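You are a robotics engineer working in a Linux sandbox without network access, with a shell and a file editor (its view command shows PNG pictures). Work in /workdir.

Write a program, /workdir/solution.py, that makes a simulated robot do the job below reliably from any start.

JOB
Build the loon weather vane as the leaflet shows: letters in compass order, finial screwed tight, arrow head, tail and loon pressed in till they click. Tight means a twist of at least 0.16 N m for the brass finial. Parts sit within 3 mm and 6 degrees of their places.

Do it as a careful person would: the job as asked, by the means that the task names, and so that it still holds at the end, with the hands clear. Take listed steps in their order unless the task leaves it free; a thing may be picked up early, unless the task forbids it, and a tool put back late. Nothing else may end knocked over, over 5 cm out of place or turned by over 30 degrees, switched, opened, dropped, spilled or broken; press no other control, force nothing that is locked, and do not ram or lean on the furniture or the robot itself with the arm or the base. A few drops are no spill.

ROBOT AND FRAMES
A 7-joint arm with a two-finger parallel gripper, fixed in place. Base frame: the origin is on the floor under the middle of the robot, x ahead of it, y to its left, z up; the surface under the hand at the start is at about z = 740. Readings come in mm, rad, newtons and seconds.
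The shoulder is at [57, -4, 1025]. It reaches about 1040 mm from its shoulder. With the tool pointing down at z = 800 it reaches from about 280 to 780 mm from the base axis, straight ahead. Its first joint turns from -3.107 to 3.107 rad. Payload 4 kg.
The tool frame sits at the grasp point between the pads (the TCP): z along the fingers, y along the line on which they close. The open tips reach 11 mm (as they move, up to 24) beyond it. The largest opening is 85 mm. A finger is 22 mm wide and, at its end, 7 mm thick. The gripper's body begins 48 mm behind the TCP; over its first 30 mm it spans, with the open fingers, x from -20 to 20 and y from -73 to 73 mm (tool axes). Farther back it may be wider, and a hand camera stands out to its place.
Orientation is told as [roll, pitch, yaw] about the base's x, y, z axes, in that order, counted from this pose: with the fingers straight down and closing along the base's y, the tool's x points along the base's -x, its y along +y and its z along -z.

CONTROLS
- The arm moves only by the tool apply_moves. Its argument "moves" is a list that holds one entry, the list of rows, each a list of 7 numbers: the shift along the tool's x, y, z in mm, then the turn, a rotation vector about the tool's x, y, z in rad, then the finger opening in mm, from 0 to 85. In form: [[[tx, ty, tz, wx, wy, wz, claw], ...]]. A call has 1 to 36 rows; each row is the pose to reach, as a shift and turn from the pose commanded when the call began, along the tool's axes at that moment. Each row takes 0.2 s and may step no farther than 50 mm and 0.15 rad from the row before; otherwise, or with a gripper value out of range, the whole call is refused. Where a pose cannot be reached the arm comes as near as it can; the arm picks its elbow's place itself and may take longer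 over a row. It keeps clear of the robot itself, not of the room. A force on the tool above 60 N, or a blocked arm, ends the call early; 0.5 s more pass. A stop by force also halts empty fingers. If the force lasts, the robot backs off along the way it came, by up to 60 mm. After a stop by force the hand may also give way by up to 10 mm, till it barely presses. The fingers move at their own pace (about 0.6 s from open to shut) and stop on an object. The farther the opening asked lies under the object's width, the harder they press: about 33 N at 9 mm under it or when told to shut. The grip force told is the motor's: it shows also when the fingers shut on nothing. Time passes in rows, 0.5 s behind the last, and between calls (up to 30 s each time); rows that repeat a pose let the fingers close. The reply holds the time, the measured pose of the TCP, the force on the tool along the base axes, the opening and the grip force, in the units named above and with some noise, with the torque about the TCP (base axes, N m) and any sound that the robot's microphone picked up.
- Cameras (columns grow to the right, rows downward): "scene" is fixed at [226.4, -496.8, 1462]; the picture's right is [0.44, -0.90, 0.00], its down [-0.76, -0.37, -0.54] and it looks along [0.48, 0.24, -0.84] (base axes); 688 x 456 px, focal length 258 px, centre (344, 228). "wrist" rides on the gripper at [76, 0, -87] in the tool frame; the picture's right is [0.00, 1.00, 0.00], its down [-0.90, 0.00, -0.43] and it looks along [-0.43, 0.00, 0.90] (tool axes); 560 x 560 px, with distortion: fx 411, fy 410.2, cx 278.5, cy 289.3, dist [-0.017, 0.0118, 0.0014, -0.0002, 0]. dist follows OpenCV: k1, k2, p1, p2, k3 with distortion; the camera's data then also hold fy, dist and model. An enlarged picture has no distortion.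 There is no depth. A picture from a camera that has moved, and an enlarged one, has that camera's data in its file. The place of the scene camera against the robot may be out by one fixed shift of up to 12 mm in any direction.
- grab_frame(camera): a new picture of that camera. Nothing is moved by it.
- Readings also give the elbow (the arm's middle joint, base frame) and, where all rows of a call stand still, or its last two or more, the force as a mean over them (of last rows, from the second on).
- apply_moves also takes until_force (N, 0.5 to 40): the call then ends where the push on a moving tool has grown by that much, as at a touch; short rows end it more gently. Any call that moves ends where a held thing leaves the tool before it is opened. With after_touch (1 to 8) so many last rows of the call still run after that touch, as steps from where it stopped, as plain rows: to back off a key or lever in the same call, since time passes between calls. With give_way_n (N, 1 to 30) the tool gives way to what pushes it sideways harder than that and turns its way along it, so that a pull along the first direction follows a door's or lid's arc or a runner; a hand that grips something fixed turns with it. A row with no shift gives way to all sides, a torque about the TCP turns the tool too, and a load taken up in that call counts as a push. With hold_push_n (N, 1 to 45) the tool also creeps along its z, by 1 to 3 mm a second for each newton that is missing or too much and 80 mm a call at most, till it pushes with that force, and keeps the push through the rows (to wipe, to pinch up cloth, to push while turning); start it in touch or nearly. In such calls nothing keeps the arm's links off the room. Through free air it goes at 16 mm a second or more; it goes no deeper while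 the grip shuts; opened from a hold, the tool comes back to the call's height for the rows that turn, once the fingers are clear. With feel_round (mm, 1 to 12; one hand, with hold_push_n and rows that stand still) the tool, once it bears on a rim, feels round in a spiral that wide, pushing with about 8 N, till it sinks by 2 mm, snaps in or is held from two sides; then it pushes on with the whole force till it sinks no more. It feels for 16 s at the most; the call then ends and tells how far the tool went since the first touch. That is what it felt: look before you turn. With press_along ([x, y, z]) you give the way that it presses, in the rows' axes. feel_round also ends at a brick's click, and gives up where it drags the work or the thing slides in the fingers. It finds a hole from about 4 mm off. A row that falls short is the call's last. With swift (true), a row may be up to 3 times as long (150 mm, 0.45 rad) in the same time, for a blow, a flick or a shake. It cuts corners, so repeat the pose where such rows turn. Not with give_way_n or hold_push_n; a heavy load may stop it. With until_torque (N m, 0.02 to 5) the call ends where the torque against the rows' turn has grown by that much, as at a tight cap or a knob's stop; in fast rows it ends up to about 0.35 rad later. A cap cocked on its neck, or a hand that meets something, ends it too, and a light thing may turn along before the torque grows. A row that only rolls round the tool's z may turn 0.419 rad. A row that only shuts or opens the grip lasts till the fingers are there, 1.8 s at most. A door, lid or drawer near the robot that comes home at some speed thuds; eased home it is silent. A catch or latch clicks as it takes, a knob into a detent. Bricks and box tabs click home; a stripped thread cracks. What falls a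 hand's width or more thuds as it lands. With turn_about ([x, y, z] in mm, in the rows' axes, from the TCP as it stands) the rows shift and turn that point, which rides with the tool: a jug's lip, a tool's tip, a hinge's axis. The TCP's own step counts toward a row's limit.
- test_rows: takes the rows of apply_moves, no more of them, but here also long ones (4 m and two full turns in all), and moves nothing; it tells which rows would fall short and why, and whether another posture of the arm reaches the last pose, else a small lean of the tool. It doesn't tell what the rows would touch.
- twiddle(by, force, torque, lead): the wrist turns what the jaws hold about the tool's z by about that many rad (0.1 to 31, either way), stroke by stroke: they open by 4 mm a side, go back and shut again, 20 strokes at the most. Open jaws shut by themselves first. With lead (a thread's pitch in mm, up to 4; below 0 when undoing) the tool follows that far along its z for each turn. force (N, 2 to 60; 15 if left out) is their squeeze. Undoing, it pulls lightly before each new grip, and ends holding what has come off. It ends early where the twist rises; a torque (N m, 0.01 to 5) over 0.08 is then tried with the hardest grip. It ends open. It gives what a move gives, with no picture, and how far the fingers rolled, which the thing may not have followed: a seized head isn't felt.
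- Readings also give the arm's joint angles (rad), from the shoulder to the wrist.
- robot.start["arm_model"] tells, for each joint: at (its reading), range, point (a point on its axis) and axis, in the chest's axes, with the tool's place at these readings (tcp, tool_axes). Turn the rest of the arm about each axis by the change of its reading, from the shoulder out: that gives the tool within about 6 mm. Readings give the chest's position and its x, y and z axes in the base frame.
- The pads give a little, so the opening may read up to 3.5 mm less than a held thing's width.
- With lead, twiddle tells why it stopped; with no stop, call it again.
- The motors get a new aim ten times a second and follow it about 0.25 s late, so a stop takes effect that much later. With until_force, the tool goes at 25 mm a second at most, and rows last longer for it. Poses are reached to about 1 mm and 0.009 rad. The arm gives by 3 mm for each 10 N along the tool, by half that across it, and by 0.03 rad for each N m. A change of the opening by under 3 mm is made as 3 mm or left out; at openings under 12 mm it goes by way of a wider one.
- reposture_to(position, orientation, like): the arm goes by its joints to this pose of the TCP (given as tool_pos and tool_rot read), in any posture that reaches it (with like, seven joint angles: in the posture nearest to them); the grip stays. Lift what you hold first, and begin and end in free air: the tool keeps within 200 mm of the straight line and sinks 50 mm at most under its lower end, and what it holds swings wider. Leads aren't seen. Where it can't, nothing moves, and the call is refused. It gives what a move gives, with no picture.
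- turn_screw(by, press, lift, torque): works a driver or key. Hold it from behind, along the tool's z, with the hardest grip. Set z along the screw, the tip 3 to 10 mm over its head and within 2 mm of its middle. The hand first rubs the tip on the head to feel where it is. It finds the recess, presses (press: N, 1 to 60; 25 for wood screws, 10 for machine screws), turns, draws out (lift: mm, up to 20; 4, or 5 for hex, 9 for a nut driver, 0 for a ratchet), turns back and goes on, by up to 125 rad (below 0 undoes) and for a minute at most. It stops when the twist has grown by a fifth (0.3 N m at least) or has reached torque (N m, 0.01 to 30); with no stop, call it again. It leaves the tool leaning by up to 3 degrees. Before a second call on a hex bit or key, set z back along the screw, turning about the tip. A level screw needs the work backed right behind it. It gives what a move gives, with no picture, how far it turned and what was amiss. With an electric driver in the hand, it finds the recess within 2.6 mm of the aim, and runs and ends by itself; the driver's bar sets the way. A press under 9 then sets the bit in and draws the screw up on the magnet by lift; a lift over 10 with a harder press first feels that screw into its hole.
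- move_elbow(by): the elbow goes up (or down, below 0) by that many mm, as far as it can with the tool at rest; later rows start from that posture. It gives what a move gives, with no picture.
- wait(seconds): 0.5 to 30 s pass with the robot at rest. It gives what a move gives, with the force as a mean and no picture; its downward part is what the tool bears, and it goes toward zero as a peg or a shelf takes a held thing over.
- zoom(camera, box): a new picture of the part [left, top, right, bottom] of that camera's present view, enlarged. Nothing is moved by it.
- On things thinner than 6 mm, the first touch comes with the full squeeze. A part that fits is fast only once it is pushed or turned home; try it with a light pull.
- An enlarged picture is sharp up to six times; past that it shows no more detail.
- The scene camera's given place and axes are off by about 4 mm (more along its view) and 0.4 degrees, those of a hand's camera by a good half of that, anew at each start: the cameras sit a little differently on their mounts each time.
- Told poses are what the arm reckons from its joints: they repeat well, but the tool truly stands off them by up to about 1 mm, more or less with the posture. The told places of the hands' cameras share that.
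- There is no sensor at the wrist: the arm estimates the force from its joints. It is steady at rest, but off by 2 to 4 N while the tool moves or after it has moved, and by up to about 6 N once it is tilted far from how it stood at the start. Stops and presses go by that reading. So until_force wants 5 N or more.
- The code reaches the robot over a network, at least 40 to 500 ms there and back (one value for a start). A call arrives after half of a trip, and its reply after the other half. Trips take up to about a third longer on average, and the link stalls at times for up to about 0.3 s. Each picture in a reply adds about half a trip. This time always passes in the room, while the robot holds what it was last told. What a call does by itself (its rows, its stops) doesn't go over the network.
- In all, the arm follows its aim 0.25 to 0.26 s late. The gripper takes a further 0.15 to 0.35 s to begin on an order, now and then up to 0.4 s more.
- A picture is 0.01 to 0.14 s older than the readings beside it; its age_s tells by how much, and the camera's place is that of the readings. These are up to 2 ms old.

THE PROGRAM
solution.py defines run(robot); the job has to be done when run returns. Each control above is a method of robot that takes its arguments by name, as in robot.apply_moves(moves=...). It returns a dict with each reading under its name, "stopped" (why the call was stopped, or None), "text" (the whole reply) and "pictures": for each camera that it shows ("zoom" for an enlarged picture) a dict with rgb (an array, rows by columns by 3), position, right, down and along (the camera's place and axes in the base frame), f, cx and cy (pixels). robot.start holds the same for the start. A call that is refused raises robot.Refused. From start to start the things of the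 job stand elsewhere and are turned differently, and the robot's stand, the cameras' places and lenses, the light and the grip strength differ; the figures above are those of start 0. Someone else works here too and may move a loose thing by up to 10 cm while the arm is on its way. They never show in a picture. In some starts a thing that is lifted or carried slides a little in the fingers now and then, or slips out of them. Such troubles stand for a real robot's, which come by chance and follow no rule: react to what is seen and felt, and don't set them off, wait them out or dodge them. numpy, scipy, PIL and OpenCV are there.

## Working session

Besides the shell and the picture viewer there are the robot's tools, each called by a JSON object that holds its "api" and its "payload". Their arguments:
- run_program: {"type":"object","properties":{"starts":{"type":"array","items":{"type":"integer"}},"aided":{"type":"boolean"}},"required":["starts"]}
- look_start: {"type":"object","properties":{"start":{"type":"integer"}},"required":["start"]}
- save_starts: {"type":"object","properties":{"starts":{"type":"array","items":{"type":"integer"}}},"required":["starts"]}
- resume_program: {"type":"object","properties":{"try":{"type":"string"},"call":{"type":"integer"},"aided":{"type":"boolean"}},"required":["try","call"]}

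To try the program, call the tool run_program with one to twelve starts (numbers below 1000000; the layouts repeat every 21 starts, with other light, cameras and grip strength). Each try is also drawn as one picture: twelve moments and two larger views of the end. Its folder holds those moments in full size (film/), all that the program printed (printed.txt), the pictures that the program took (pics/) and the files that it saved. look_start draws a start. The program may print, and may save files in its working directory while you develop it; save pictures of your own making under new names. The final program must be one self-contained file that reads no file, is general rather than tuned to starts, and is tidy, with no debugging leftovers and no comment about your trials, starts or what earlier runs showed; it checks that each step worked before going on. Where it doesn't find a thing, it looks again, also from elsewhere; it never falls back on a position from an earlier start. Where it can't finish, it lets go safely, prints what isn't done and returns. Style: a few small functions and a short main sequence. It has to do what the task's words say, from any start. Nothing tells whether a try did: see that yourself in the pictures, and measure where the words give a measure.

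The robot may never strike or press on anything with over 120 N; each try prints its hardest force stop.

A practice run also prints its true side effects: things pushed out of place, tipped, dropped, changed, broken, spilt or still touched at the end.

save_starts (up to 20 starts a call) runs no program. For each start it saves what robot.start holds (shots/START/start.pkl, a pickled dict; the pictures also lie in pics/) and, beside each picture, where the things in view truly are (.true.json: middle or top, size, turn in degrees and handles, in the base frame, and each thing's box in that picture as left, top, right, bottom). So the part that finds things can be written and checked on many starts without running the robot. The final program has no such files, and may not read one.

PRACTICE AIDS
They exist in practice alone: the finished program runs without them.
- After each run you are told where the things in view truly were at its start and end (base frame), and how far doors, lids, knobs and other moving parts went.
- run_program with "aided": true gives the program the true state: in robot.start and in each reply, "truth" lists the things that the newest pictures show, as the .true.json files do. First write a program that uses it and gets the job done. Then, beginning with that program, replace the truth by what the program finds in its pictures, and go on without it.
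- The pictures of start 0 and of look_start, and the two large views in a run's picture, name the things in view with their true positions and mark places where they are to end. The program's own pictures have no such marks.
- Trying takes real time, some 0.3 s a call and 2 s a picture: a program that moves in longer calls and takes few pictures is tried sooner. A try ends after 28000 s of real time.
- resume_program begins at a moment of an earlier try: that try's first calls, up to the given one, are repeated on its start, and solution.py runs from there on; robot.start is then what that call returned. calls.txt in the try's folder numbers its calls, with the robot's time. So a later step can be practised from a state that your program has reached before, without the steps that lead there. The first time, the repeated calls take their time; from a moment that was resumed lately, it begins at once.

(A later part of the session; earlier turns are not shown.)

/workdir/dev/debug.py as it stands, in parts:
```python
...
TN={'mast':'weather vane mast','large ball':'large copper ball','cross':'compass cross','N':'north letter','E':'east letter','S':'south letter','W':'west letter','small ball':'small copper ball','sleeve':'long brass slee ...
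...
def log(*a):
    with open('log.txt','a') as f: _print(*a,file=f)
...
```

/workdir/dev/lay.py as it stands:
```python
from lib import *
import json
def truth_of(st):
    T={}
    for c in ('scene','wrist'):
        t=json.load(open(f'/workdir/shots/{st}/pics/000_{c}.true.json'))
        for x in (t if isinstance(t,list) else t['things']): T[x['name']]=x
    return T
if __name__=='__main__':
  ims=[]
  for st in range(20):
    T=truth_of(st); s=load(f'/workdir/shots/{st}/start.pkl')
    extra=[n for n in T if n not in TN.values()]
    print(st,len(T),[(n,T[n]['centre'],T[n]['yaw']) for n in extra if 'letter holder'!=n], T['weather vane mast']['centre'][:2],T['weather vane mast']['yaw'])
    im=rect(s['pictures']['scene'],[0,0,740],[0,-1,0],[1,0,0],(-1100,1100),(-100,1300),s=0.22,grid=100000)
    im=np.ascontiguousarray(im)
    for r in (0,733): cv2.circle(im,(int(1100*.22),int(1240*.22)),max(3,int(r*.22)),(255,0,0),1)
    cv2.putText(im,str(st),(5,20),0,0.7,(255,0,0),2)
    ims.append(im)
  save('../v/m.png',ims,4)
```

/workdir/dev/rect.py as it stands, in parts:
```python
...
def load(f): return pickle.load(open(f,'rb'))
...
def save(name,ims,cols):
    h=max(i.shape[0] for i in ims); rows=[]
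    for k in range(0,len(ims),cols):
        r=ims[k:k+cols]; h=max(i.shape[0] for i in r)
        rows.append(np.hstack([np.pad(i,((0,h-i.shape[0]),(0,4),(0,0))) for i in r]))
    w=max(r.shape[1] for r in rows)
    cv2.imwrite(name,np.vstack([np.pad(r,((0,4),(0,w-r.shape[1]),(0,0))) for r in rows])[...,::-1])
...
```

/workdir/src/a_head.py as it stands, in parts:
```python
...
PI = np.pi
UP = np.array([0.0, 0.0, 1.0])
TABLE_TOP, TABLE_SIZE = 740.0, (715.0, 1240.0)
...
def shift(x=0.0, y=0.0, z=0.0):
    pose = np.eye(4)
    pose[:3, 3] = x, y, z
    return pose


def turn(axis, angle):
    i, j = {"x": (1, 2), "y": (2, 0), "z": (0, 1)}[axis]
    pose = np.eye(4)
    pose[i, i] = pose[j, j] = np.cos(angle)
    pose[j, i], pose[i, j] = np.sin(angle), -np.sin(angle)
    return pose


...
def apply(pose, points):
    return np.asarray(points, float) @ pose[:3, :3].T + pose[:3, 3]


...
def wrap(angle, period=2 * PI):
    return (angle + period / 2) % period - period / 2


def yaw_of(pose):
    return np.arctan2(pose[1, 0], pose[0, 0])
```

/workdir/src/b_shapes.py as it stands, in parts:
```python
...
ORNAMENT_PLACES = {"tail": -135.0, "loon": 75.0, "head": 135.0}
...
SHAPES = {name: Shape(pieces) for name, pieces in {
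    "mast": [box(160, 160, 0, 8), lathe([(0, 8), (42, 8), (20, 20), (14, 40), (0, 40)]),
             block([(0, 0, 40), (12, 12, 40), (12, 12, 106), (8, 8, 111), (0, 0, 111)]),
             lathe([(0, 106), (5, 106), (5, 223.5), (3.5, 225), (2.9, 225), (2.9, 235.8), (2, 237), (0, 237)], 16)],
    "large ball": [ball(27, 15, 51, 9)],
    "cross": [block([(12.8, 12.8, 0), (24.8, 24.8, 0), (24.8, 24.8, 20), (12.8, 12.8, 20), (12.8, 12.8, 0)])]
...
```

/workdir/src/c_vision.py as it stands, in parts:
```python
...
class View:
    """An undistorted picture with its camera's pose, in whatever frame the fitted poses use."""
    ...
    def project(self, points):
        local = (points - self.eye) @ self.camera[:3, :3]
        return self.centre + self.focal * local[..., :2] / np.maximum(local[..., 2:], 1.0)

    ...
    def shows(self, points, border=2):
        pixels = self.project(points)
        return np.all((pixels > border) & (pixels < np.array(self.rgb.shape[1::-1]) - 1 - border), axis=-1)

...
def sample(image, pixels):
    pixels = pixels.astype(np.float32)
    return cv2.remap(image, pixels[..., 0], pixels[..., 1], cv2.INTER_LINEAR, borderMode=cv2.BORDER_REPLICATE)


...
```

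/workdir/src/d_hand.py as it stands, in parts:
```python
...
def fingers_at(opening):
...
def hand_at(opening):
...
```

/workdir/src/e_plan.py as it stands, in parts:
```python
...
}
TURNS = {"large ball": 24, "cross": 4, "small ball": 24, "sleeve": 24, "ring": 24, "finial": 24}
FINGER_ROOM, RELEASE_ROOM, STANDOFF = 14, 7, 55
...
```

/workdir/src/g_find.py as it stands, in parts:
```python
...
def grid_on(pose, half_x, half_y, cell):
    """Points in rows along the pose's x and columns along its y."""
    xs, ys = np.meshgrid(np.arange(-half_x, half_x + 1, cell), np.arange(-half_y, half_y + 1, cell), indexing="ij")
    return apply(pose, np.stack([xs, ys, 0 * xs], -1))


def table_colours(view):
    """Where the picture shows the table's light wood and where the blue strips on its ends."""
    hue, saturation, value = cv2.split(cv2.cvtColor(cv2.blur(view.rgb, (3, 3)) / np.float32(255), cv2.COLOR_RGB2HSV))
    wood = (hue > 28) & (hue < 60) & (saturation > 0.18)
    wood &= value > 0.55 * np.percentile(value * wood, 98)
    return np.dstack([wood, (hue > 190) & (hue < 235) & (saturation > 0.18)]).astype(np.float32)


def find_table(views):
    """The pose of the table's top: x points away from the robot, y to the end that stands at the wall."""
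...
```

```bash
cd /workdir/dev; cat > sv.py <<'E'
from lay import *
def survey_of(st,k=3):
    f=sorted(glob.glob(f'/workdir/runs/*_start{st}/survey.pkl'))[-1]; d=pickle.load(open(f,'rb')); V=[]
    for v in d['views']:
        T=[cv2.imdecode(t[0],1) for t in v['tiles']]; n=int(len(T)**.5)
        im=np.concatenate([np.concatenate(T[n*i:n*i+n],1) for i in range(n)],0); _,f_,cx,cy=v['tiles'][0]
        s=k/n
        if s!=1: im=cv2.resize(im,None,fx=s,fy=s,interpolation=cv2.INTER_AREA)
        w=View(im,v['camera'],f_*s,(cx*s-.5,cy*s-.5)); w.screens=apply(v['tool'],hand_at(85).triangles); V.append(w)
    T=truth_of(st); T.update(d['truth'])
    return V,T,d
STARTS=sorted({int(f.split('start')[1].split('/')[0]) for f in glob.glob('/workdir/runs/*/survey.pkl')})
if __name__=='__main__':
    print(STARTS)
    V,T,d=survey_of(0); print([t[1:] for t in d['views'][0]['tiles']])
    save('../v/m.png',[cv2.resize(v.rgb,(800,800),interpolation=cv2.INTER_AREA) for v in V],2)
E
python sv.py
```

```text
[0, 1, 2, 3, 4, 6, 7, 8, 11, 13, 14, 15, 17, 18]
[(1214.7, 830.4, 864.8), (1214.3, 275.2, 864.2), (1214.3, -279.6, 864.6), (1222.3, 833.1, 308.8), (1228.3, 275.4, 308.1), (1220.7, -282.1, 308.9), (1224.5, 833.5, -250.5), (1225.6, 275.3, -251.0), (1223.4, -282.7, -250.4)]
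```

View /workdir/v/m.png

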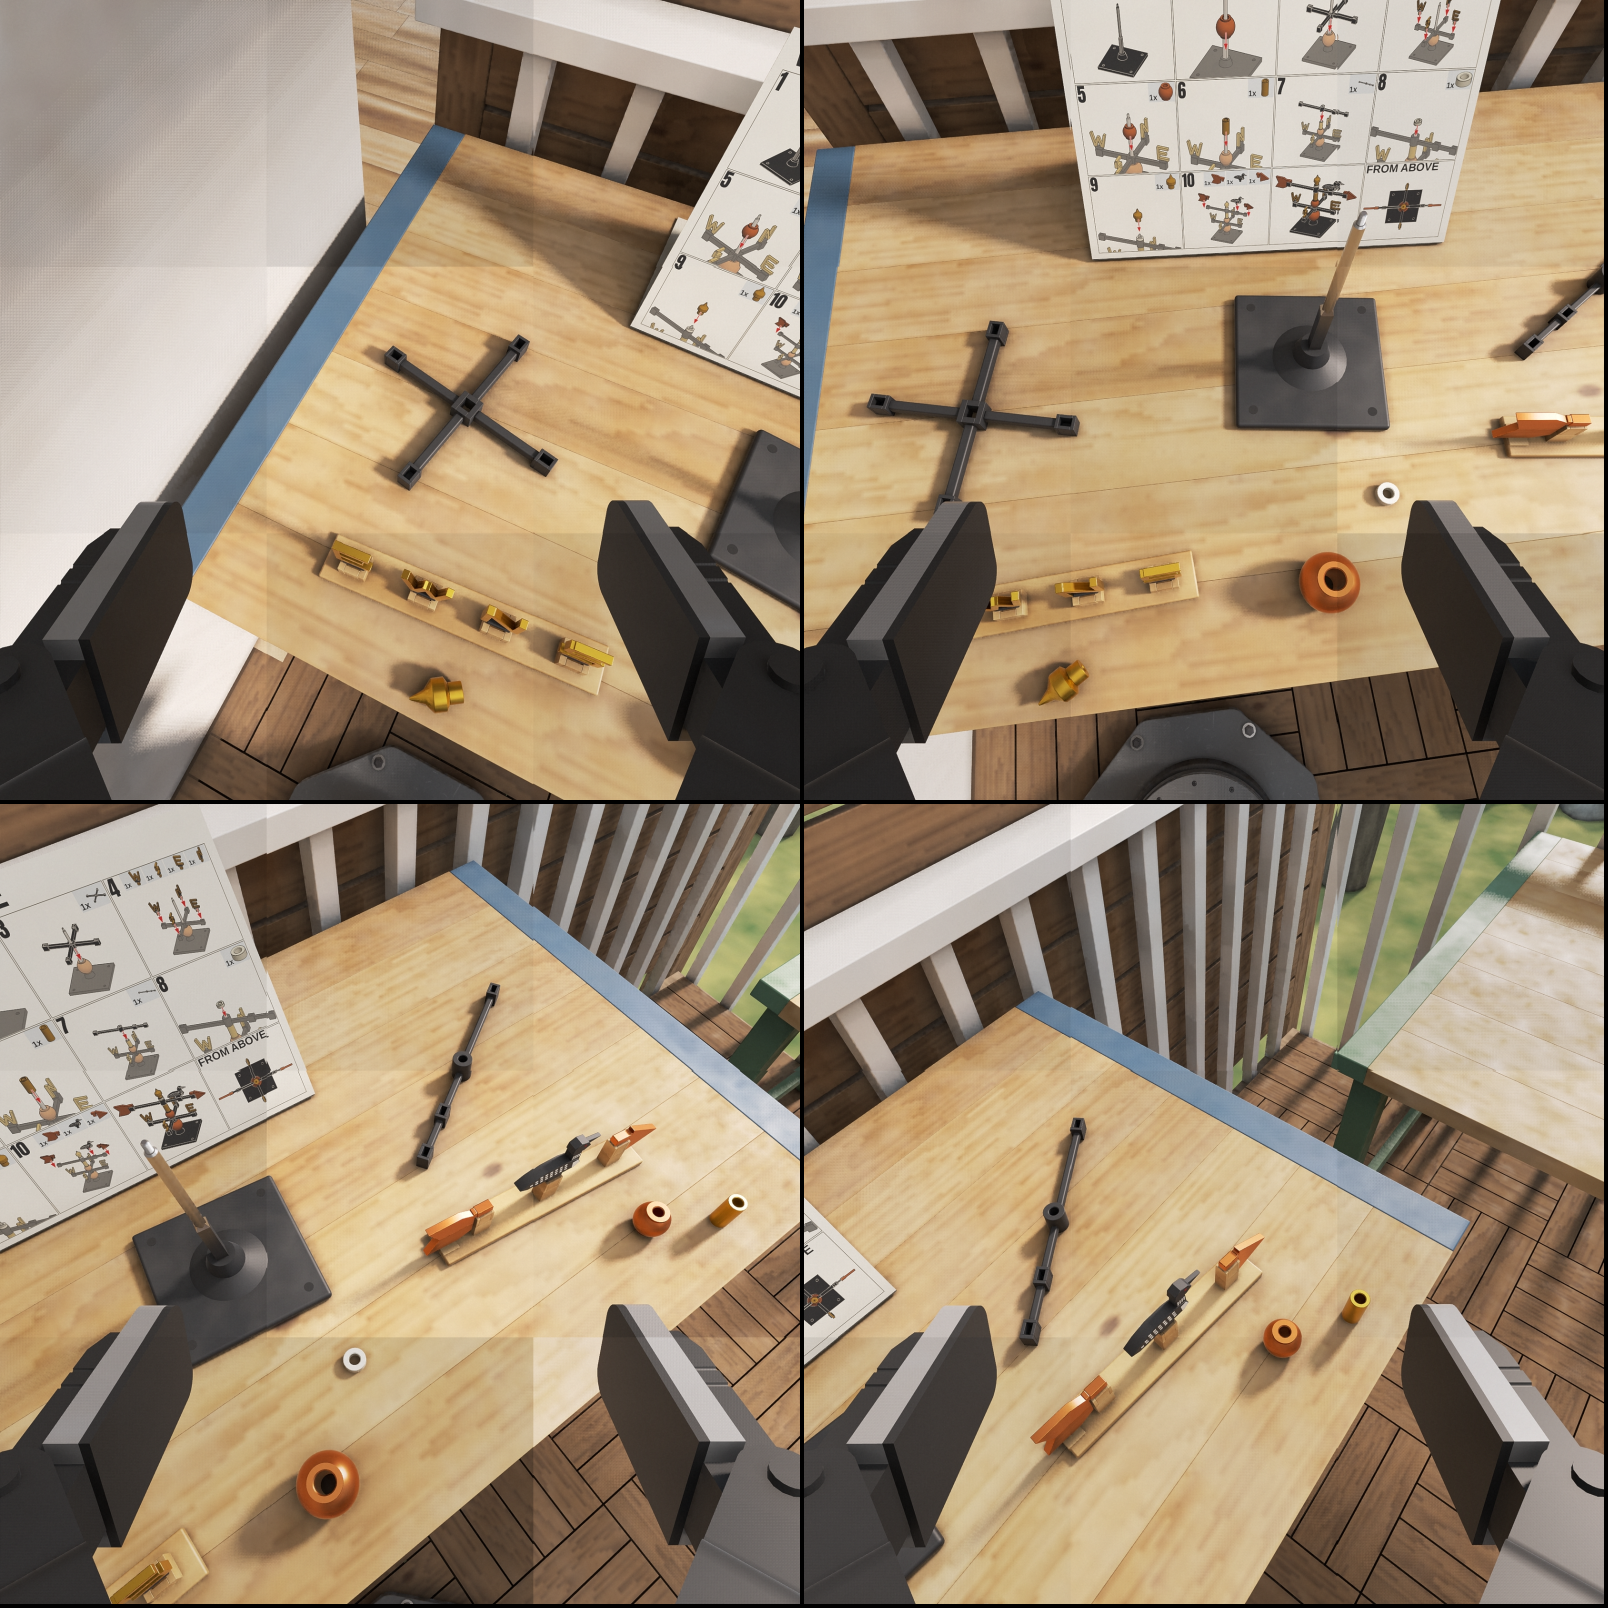

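```bash
cd /workdir/dev; cat > sv.py <<'E'
from lay import *
def mosaic(v,k):
    T=[View(cv2.imdecode(t[0],1),np.eye(4),t[1],(t[2]-.5,t[3]-.5)) for t in v['tiles']]; n=int(len(T)**.5)
    # equalise exposure from the seams
    A=[np.r_[np.ones(n*n)]*.1]; b=[np.zeros(3)]
    L=[np.log(t.rgb.astype(np.float32)+1) for t in T]
    for i in range(n):
        for j in range(n):
            a=i*n+j
            if j+1<n: r=np.zeros(n*n); r[a]=1; r[a+1]=-1; A.append(r); b.append(np.median(L[a+1][:,0]-L[a][:,-1],0))
            if i+1<n: r=np.zeros(n*n); r[a]=1; r[a+n]=-1; A.append(r); b.append(np.median(L[a+n][0]-L[a][-1],0))
    g=np.exp(np.linalg.lstsq(np.array(A),np.array(b),rcond=None)[0])
    f=T[4].focal; c=T[4].centre+560; N=560*n
    u=np.stack(np.meshgrid(np.arange(N),np.arange(N)),-1); ray=(u-c)/f
    im=np.zeros((N,N,3),np.float32); best=np.full((N,N),-1e9)
    for t,gg in zip(T,g):
        px=t.centre+t.focal*ray; m=np.minimum(px,559-px).min(-1); ok=m>best
        im[ok]=(sample(t.rgb,px)*gg)[ok]; best=np.maximum(best,m)
    return np.clip(im,0,255).astype(np.uint8),f,c
def survey_of(st,k=1):
    f=sorted(glob.glob(f'/workdir/runs/*_start{st}/survey.pkl'))[-1]; cache=f[:-4]+'_m.pk'
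    if not os.path.exists(cache):
        d=pickle.load(open(f,'rb'))
        for v in d['views']: v['m']=mosaic(v,3); del v['tiles']
        pickle.dump(d,open(cache,'wb'))
    d=pickle.load(open(cache,'rb')); V=[]
    for v in d['views']:
        im,f_,c=v['m']; s=k/3
        if s!=1: im=cv2.resize(im,None,fx=s,fy=s,interpolation=cv2.INTER_AREA)
        w=View(im,v['camera'],f_*s,(c+.5)*s-.5); w.screens=apply(v['tool'],fingers_at(85).triangles); V.append(w)
    T=truth_of(st); T.update(d['truth'])
    return V,T,d
STARTS=sorted({int(f.split('start')[1].split('/')[0]) for f in glob.glob('/workdir/runs/*/survey.pkl')})
E
cat > col.py <<'E'
from sv import *
import matplotlib
E
python -c "import matplotlib" ; cat > col.py <<'E'
from sv import *
def features(v,table):
    g=grid_on(table,340,560,10); g=g[v.shows(g)]
    tone=np.log(cv2.GaussianBlur(v.rgb.astype(np.float32),(0,0),0.6)+8)
    f=np.dstack([tone[...,0]-tone[...,1],tone[...,2]-tone[...,1],tone[...,1]])
    px=v.project(g)[None]; w=sample(table_colours(v),px)[0,:,0]>.5
    m=np.median(sample(f,px)[0][w],0)
    return f-m,m
ims=[]
for st in STARTS:
    V,T,d=survey_of(st); table=find_table(V)
    print(st,table[:2,3],np.degrees(yaw_of(table)).round(1),[features(v,table)[1].round(2) for v in V[:2]])
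    if st in (0,4,8,13,17,18):
        v=V[1]; f,_=features(v,table)
        ims+= [v.rgb]+[np.repeat(np.clip(128+f[...,i]*k,0,255).astype(np.uint8)[...,None],3,2) for i,k in enumerate((250,150,80))]
save('../v/m.png',[cv2.resize(i,(420,420),interpolation=cv2.INTER_AREA) for i in ims[:16]],4)
E
python col.py
```

```text
0 [ 650. -230.] 0.0 [array([ 0.18, -0.32,  5.19], dtype=float32), array([ 0.16, -0.3 ,  5.19], dtype=float32)]
1 [750. 220.] 0.0 [array([ 0.22, -0.29,  5.18], dtype=float32), array([ 0.21, -0.29,  5.22], dtype=float32)]
2 [600. 230.] 0.0 [array([ 0.14, -0.22,  5.19], dtype=float32), array([ 0.14, -0.22,  5.2 ], dtype=float32)]
3 [650. 270.] 0.0 [array([ 0.13, -0.25,  5.3 ], dtype=float32), array([ 0.14, -0.27,  5.24], dtype=float32)]
4 [590. 320.] 0.0 [array([ 0.14, -0.31,  5.21], dtype=float32), array([ 0.16, -0.32,  5.2 ], dtype=float32)]
6 [ 692.965 -438.406] -45.0 [array([ 0.08, -0.24,  5.28], dtype=float32), array([ 0.1 , -0.25,  5.24], dtype=float32)]
7 [530.33  516.188] 45.0 [array([ 0.17, -0.32,  4.98], dtype=float32), array([ 0.16, -0.31,  5.01], dtype=float32)]
8 [756.86  129.857] 1.5 [array([ 0.11, -0.25,  5.22], dtype=float32), array([ 0.11, -0.25,  5.23], dtype=float32)]
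11 [640. 270.] 0.0 [array([ 0.16, -0.31,  5.09], dtype=float32), array([ 0.15, -0.3 ,  5.09], dtype=float32)]
13 [ 740. -130.] 0.0 [array([ 0.21, -0.4 ,  4.96], dtype=float32), array([ 0.19, -0.39,  5.06], dtype=float32)]
14 [750. 230.] 0.0 [array([ 0.15, -0.25,  5.17], dtype=float32), array([ 0.16, -0.26,  5.12], dtype=float32)]
15 [690. 320.] 0.0 [array([ 0.19, -0.3 ,  5.25], dtype=float32), array([ 0.19, -0.3 ,  5.23], dtype=float32)]
17 [480.833 509.117] 45.0 [array([ 0.09, -0.24,  5.27], dtype=float32), array([ 0.1 , -0.26,  5.25], dtype=float32)]
18 [551.543 579.828] 45.0 [array([ 0.14, -0.25,  5.18], dtype=float32), array([ 0.14, -0.26,  5.16], dtype=float32)]Traceback (most recent call last):
  File "<string>", line 1, in <module>
    import matplotlib
ModuleNotFoundError: No module named 'matplotlib'
```

View /workdir/v/m.png

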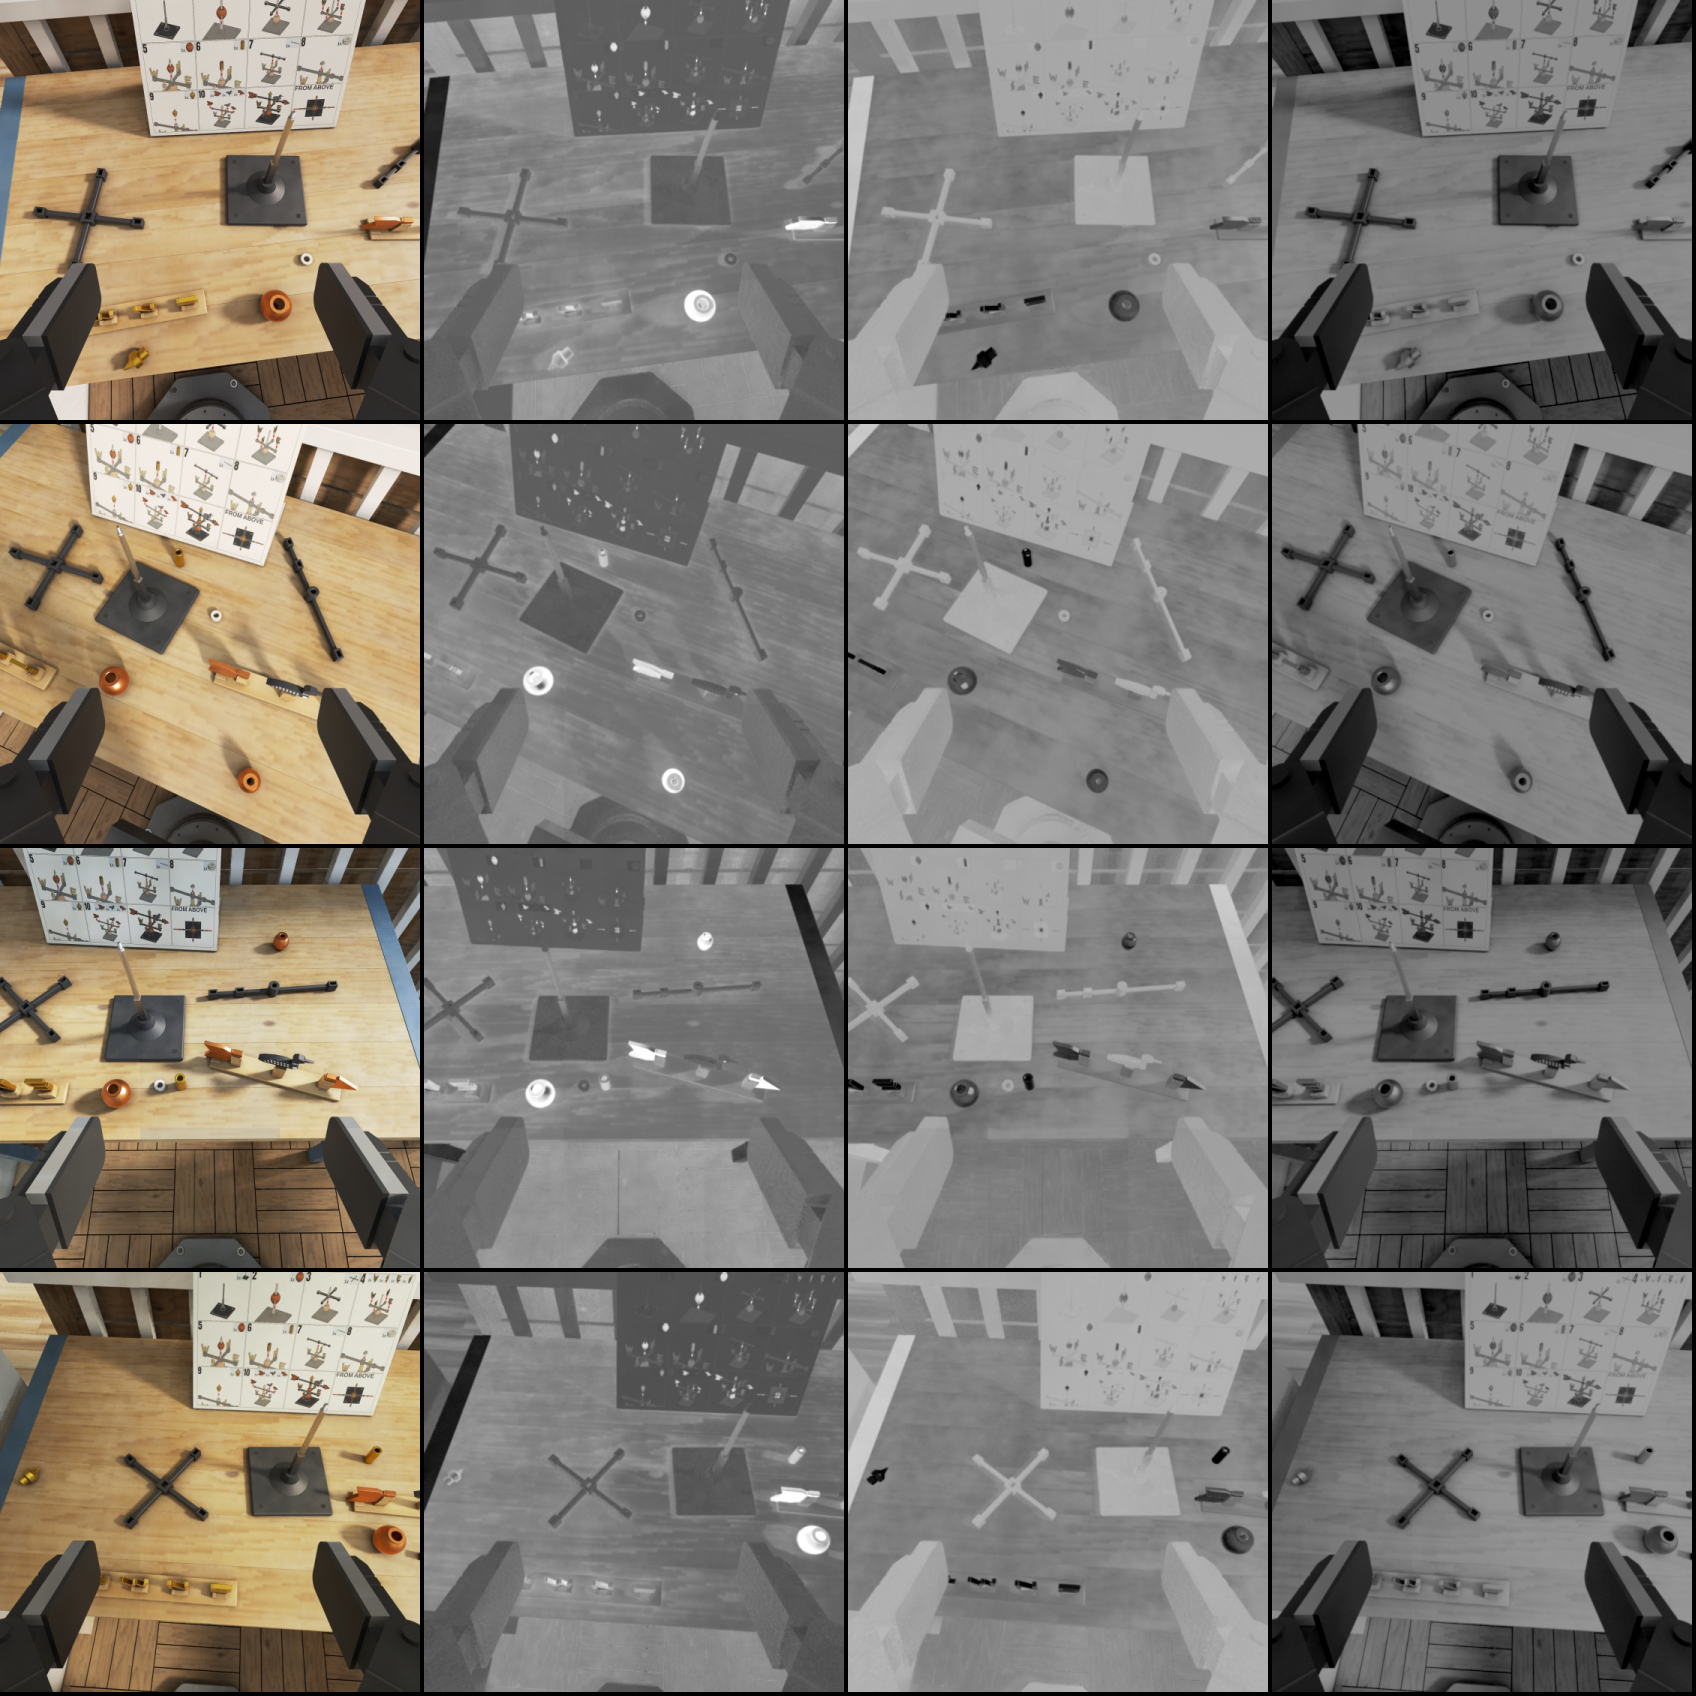

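```bash
cd /workdir; cat >> src/g_find.py <<'E'
def ramp(values, zero, one):
    return np.clip((values - zero) / (one - zero), 0, 1)


def materials(view, table):
    """How much each pixel looks like each material, judged against the colour of the table's wood."""
    tone = np.log(cv2.GaussianBlur(view.rgb.astype(np.float32), (0, 0), 0.6) + 8)
    tone = np.dstack([tone[..., 0] - tone[..., 1], tone[..., 2] - tone[..., 1], tone[..., 1]])
    wood = np.zeros(tone.shape[:2], np.uint8)
    spots = grid_on(table, *np.array(TABLE_SIZE) / 2 - 20, 5)
    wood[tuple(view.project(spots[view.shows(spots)]).astype(int).T[::-1])] = 1
    red, blue, light = cv2.split(tone - np.median(tone[wood * table_colours(view)[..., 0] > 0], axis=0))
    grey = ramp(blue, 0.08, 0.17) * ramp(red - blue, -0.85, -0.7) * ramp(red, 0.12, 0.04)
    redness = ramp(red + 0.55 * blue, -0.03, 0.05)
    return {"iron": grey * ramp(light, -0.2, -0.4), "white": grey * ramp(light, -0.45, -0.25),
            "copper": ramp(red, 0.12, 0.26) * redness, "brass": ramp(blue, -0.18, -0.38) * (1 - redness)}


MATERIALS = {"iron": ("mast", "cross", "shaft", "loon"), "copper": ("large ball", "small ball", "tail", "head"),
             "brass": ("finial", "sleeve", *"NESW"), "white": ("leaflet", "ring")}
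MATERIAL_OF = {name: material for material, names in MATERIALS.items() for name in names}


def cover(pixels, size):
    """A mask of the convex hulls of these groups of pixels."""
    mask = np.zeros(size, np.uint8)
    for group in pixels:
        corners = np.clip(group.reshape(-1, 2) * 16, -1e6, 1e6).astype(np.int32)
        cv2.fillConvexPoly(mask, cv2.convexHull(corners), 1, shift=4)
    return mask


class Overview:
    """A view sorted into materials, without the parts of it that show the hand or things that are known."""

    def __init__(self, view, table):
        self.view, self.materials = view, materials(view, table)
        self.open = np.ones(view.rgb.shape[:2], np.float32)
        self.blank(view.hand)

    def blank(self, pieces):
        mask = cover([self.view.project(piece) for piece in pieces], self.open.shape)
        self.open[cv2.dilate(mask, np.ones((5, 5))) > 0] = 0

    def seen(self, material, points):
        """For each point, how much it looks like the material and whether it is in sight."""
        pixels = self.view.project(points)
        sight = sample(self.open, pixels) * self.view.shows(points)
        return np.dstack([sample(self.materials[material], pixels) * sight, sight]).astype(np.float32)


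def silhouette(pieces, eye, middle, cell, half):
    """The mask of the pieces as seen from eye, on a level grid about middle."""
    flat = [eye + (piece - eye) * (middle[2] - eye[2]) / (piece[..., 2:] - eye[2]) for piece in pieces]
    return cover([(piece - middle)[..., 1::-1] / cell + half for piece in flat], (2 * half + 1,) * 2)


def match_near(overviews, name, rest, spot, reach):
    """The overlap of the part's silhouettes with its material where that is largest near spot, and its pose."""
    shape = SHAPES[name]
    pieces = shape.pieces[:2] if name == "mast" else shape.pieces
    corners = apply(rest, np.concatenate([piece.reshape(-1, 3) for piece in pieces]))
    middle = (corners.min(0) + corners.max(0)) / 2
    radius = np.linalg.norm(corners - middle, axis=1).max()
    cell = max(1.2, radius / 40)
    half, steps, centre = int(1.3 * radius / cell) + 5, int(reach / cell) + 1, spot + middle * UP
    grid = grid_on(shift(*centre), *[(half + steps) * cell] * 2, cell)
    sights = [(overview.view.eye, overview.seen(MATERIAL_OF[name], grid)) for overview in overviews]
    sights = [(eye, seen) for eye, seen in sights if seen[..., 1].mean() > 0.2]
    alike = TURNS.get(name, 1) if abs(rest[2, 2]) > 0.9 else 1
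    best = 0.0, None
    for yaw in np.arange(0, 2 * PI / alike - 0.01, 0.27 if radius < 50 else 0.14 if radius < 100 else 0.07):
        pose = shift(*centre) @ turn("z", yaw) @ shift(*-middle) @ rest
        common, total = np.zeros((2, 2 * steps + 1, 2 * steps + 1))
        for eye, seen in sights:
            mask = silhouette([apply(pose, piece) for piece in pieces], eye, centre, cell, half).astype(np.float32)
            halo = cv2.dilate(mask, np.ones((9, 9))) - mask
            common += cv2.matchTemplate(seen[..., 0].copy(), mask, cv2.TM_CCORR)
            total += cv2.matchTemplate(seen, np.dstack([halo, mask]), cv2.TM_CCORR) + 0.1 * mask.sum()
        overlap = 1.1 * common / (total + 1)
        if overlap.max() > best[0]:
            offset = (np.array(np.unravel_index(overlap.argmax(), overlap.shape)) - steps) * cell
            best = overlap.max(), shift(*offset) @ pose
    return best


def candidates(overviews, table, name, rests):
    """The part's best matches wherever on the table its material shows, the best first."""
    found, tile = [], 70
    spots = grid_on(table, 4.5 * tile, 8.5 * tile, tile)
    for rest in rests:
        height = 8 if name == "mast" else apply(rest, SHAPES[name].middle)[2]
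        grid = grid_on(table @ shift(z=height), 5 * tile - 2, 9 * tile - 2, 2)
        seen = sum(overview.seen(MATERIAL_OF[name], grid) for overview in overviews)
        likeness = cv2.blur(seen[..., 0] / np.maximum(seen[..., 1], 1), (5, 5))
        peaks = cv2.dilate(likeness, np.ones((tile // 2, tile // 2)))[tile // 4::tile // 2, tile // 4::tile // 2]
        found += [match_near(overviews, name, rest, spot, 0.75 * tile) for spot in spots[peaks > 0.25]]
    return sorted([match for match in found if match[0] > 0.15], key=lambda match: -match[0])


E
python - <<'E'
s=open('/workdir/src/e_plan.py').read()
s=s.replace('TURNS = {"large ball"','TURNS = {"mast": 4, "large ball"')
open('/workdir/src/e_plan.py','w').write(s)
s=open('/workdir/dev/sv.py').read()
s=s.replace("V.append(w)","w.hand=[apply(v['tool'],g) for g in fingers_at(85).groups]; V.append(w)")
open('/workdir/dev/sv.py','w').write(s)
E
cd dev; cat > s1.py <<'E'
from sv import *
import sys
REST={n:[np.eye(4)] for n in MATERIAL_OF}
REST.update({n:[shift(z=24)] for n in 'NESW'}); REST.update({n:[shift(z=46)] for n in ORNAMENT_PLACES}); REST['finial']=[shift(z=13.6)@turn('y',PI/2)]
ims=[]
for st in map(int,sys.argv[1:]):
    V,T,d=survey_of(st); table=find_table(V); O=[Overview(v,table) for v in V]
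    for o in O:
        m=o.materials; im=m['iron'][...,None]*[60,60,255]+m['white'][...,None]*[255,255,255]+m['copper'][...,None]*[255,40,0]+m['brass'][...,None]*[0,255,0]
        ims.append(np.clip(im*o.open[...,None]+o.view.rgb*.2,0,255).astype(np.uint8))
    for n in ['leaflet','mast']+[n for n in TN if n!='mast']:
        t=time.time(); C=candidates(O,table,n,REST[n]); P=C[0][1]
        tr=T.get(TN.get(n)); mid=lambda P: apply(P,SHAPES[n].middle)
        other=[c[0] for c in C if np.linalg.norm(mid(c[1])-mid(P))>30][:2]
        print(st,n,round(C[0][0],2),np.round(other,2),(mid(P)-tr['centre']).round(1) if tr else mid(P),round(np.degrees(wrap(yaw_of(P)-np.radians(tr['yaw'] if tr else 0),2*PI/TURNS.get(n,1)))),f'{time.time()-t:.1f}s')
        if n in('leaflet','mast'):
            for o in O: o.blank([apply(P,p) for p in SHAPES[n].pieces])
save('../v/m.png',[cv2.resize(i,(420,420),interpolation=cv2.INTER_AREA) for i in ims[:16]],4)
E
python s1.py 0 17
```

```text
0 leaflet 0.76 [0.73 0.7 ] [ 868.329 -174.997  873.124] -91 110.1s
0 mast 0.88 [0.62 0.41] [ 0.1 -0.4  0.5] -2 11.2s
0 large ball 0.9 [0.41 0.4 ] [-1.   0.8  0.5] -2 0.4s
0 cross 0.79 [0.46 0.41] [0.5 0.3 0. ] 0 9.7s
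0 N 0.71 [0.63 0.62] [  5.6 -67.8   0.5] 180 1.4s
0 E 0.71 [0.63 0.61] [  10.2 -206.6    0.5] 180 1.3s
0 S 0.71 [0.63 0.62] [-0.8  2.2  0.5] 180 1.4s
0 W 0.66 [0.57 0.57] [   8.6 -139.    -0.2] 180 1.7s
0 small ball 0.75 [0.66 0.66] [-0.4  2.8 -0.5] -7 0.3s
0 sleeve 0.67 [0.63 0.59] [-28.4 731.4  -0.5] -7 0.2s
0 shaft 0.62 [0.61 0.61] [-1.4  4.3  0. ] 1 31.9s
0 ring 0.67 [0.66 0.65] [-0.2  0.2  0.5] 3 0.5s
0 finial 0.74 [0.53 0.51] [-0.4 -0.4 -0.4] 2 1.1s
0 tail 0.71 [0.5  0.49] [-2.4  2.2  0. ] 0 4.5s
0 loon 0.72 [0.7 0.7] [-82.6 875.9   0.5] -79 23.3s
0 head 0.68 [0.55 0.52] [ 23.4 238.   -1. ] 0 4.1s
17 leaflet 0.83 [0.79 0.78] [570.337 707.107 873.124] -47 63.0s
17 mast 0.93 [0.75 0.7 ] [-0.1  0.9  0.5] -1 10.1s
17 large ball 0.85 [0.52 0.49] [-0.3 -1.3  0.5] -1 0.3s
17 cross 0.69 [0.4 0.4] [ 2.  -0.1  0. ] 2 7.9s
17 N 0.73 [0.73 0.71] [-90.9 106.    0.5] -2 1.8s
17 E 0.76 [0.75 0.67] [ 2.3 -0.2  0.5] -2 1.8s
17 S 0.75 [0.75 0.67] [ 2.  -0.3  0.5] -2 1.9s
17 W 0.68 [0.65 0.64] [ 2.2 -0.3 -0.2] -2 2.3s
17 small ball 0.89 [0.66 0.65] [ 0.   0.  -0.5] 2 0.2s
17 sleeve 0.81 [0.57 0.54] [-0.1  0.1 -0.5] -1 0.2s
17 shaft 0.68 [0.59 0.59] [ 1.6 -1.1  0. ] -1 33.9s
17 ring 0.73 [0.63 0.63] [0.7 0.1 0.5] 5 0.7s
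17 finial 0.61 [0.6  0.58] [ 2.6 -1.7 -0.4] -7 1.8s
17 tail 0.85 [0.58 0.55] [ 1.2 -0.8  0. ] 5 3.1s
17 loon 0.73 [0.66 0.63] [-0.  -0.1  0.5] 1 27.6s
17 head 0.73 [0.72 0.67] [-2.9  4.1 -1. ] 164 2.8s
```

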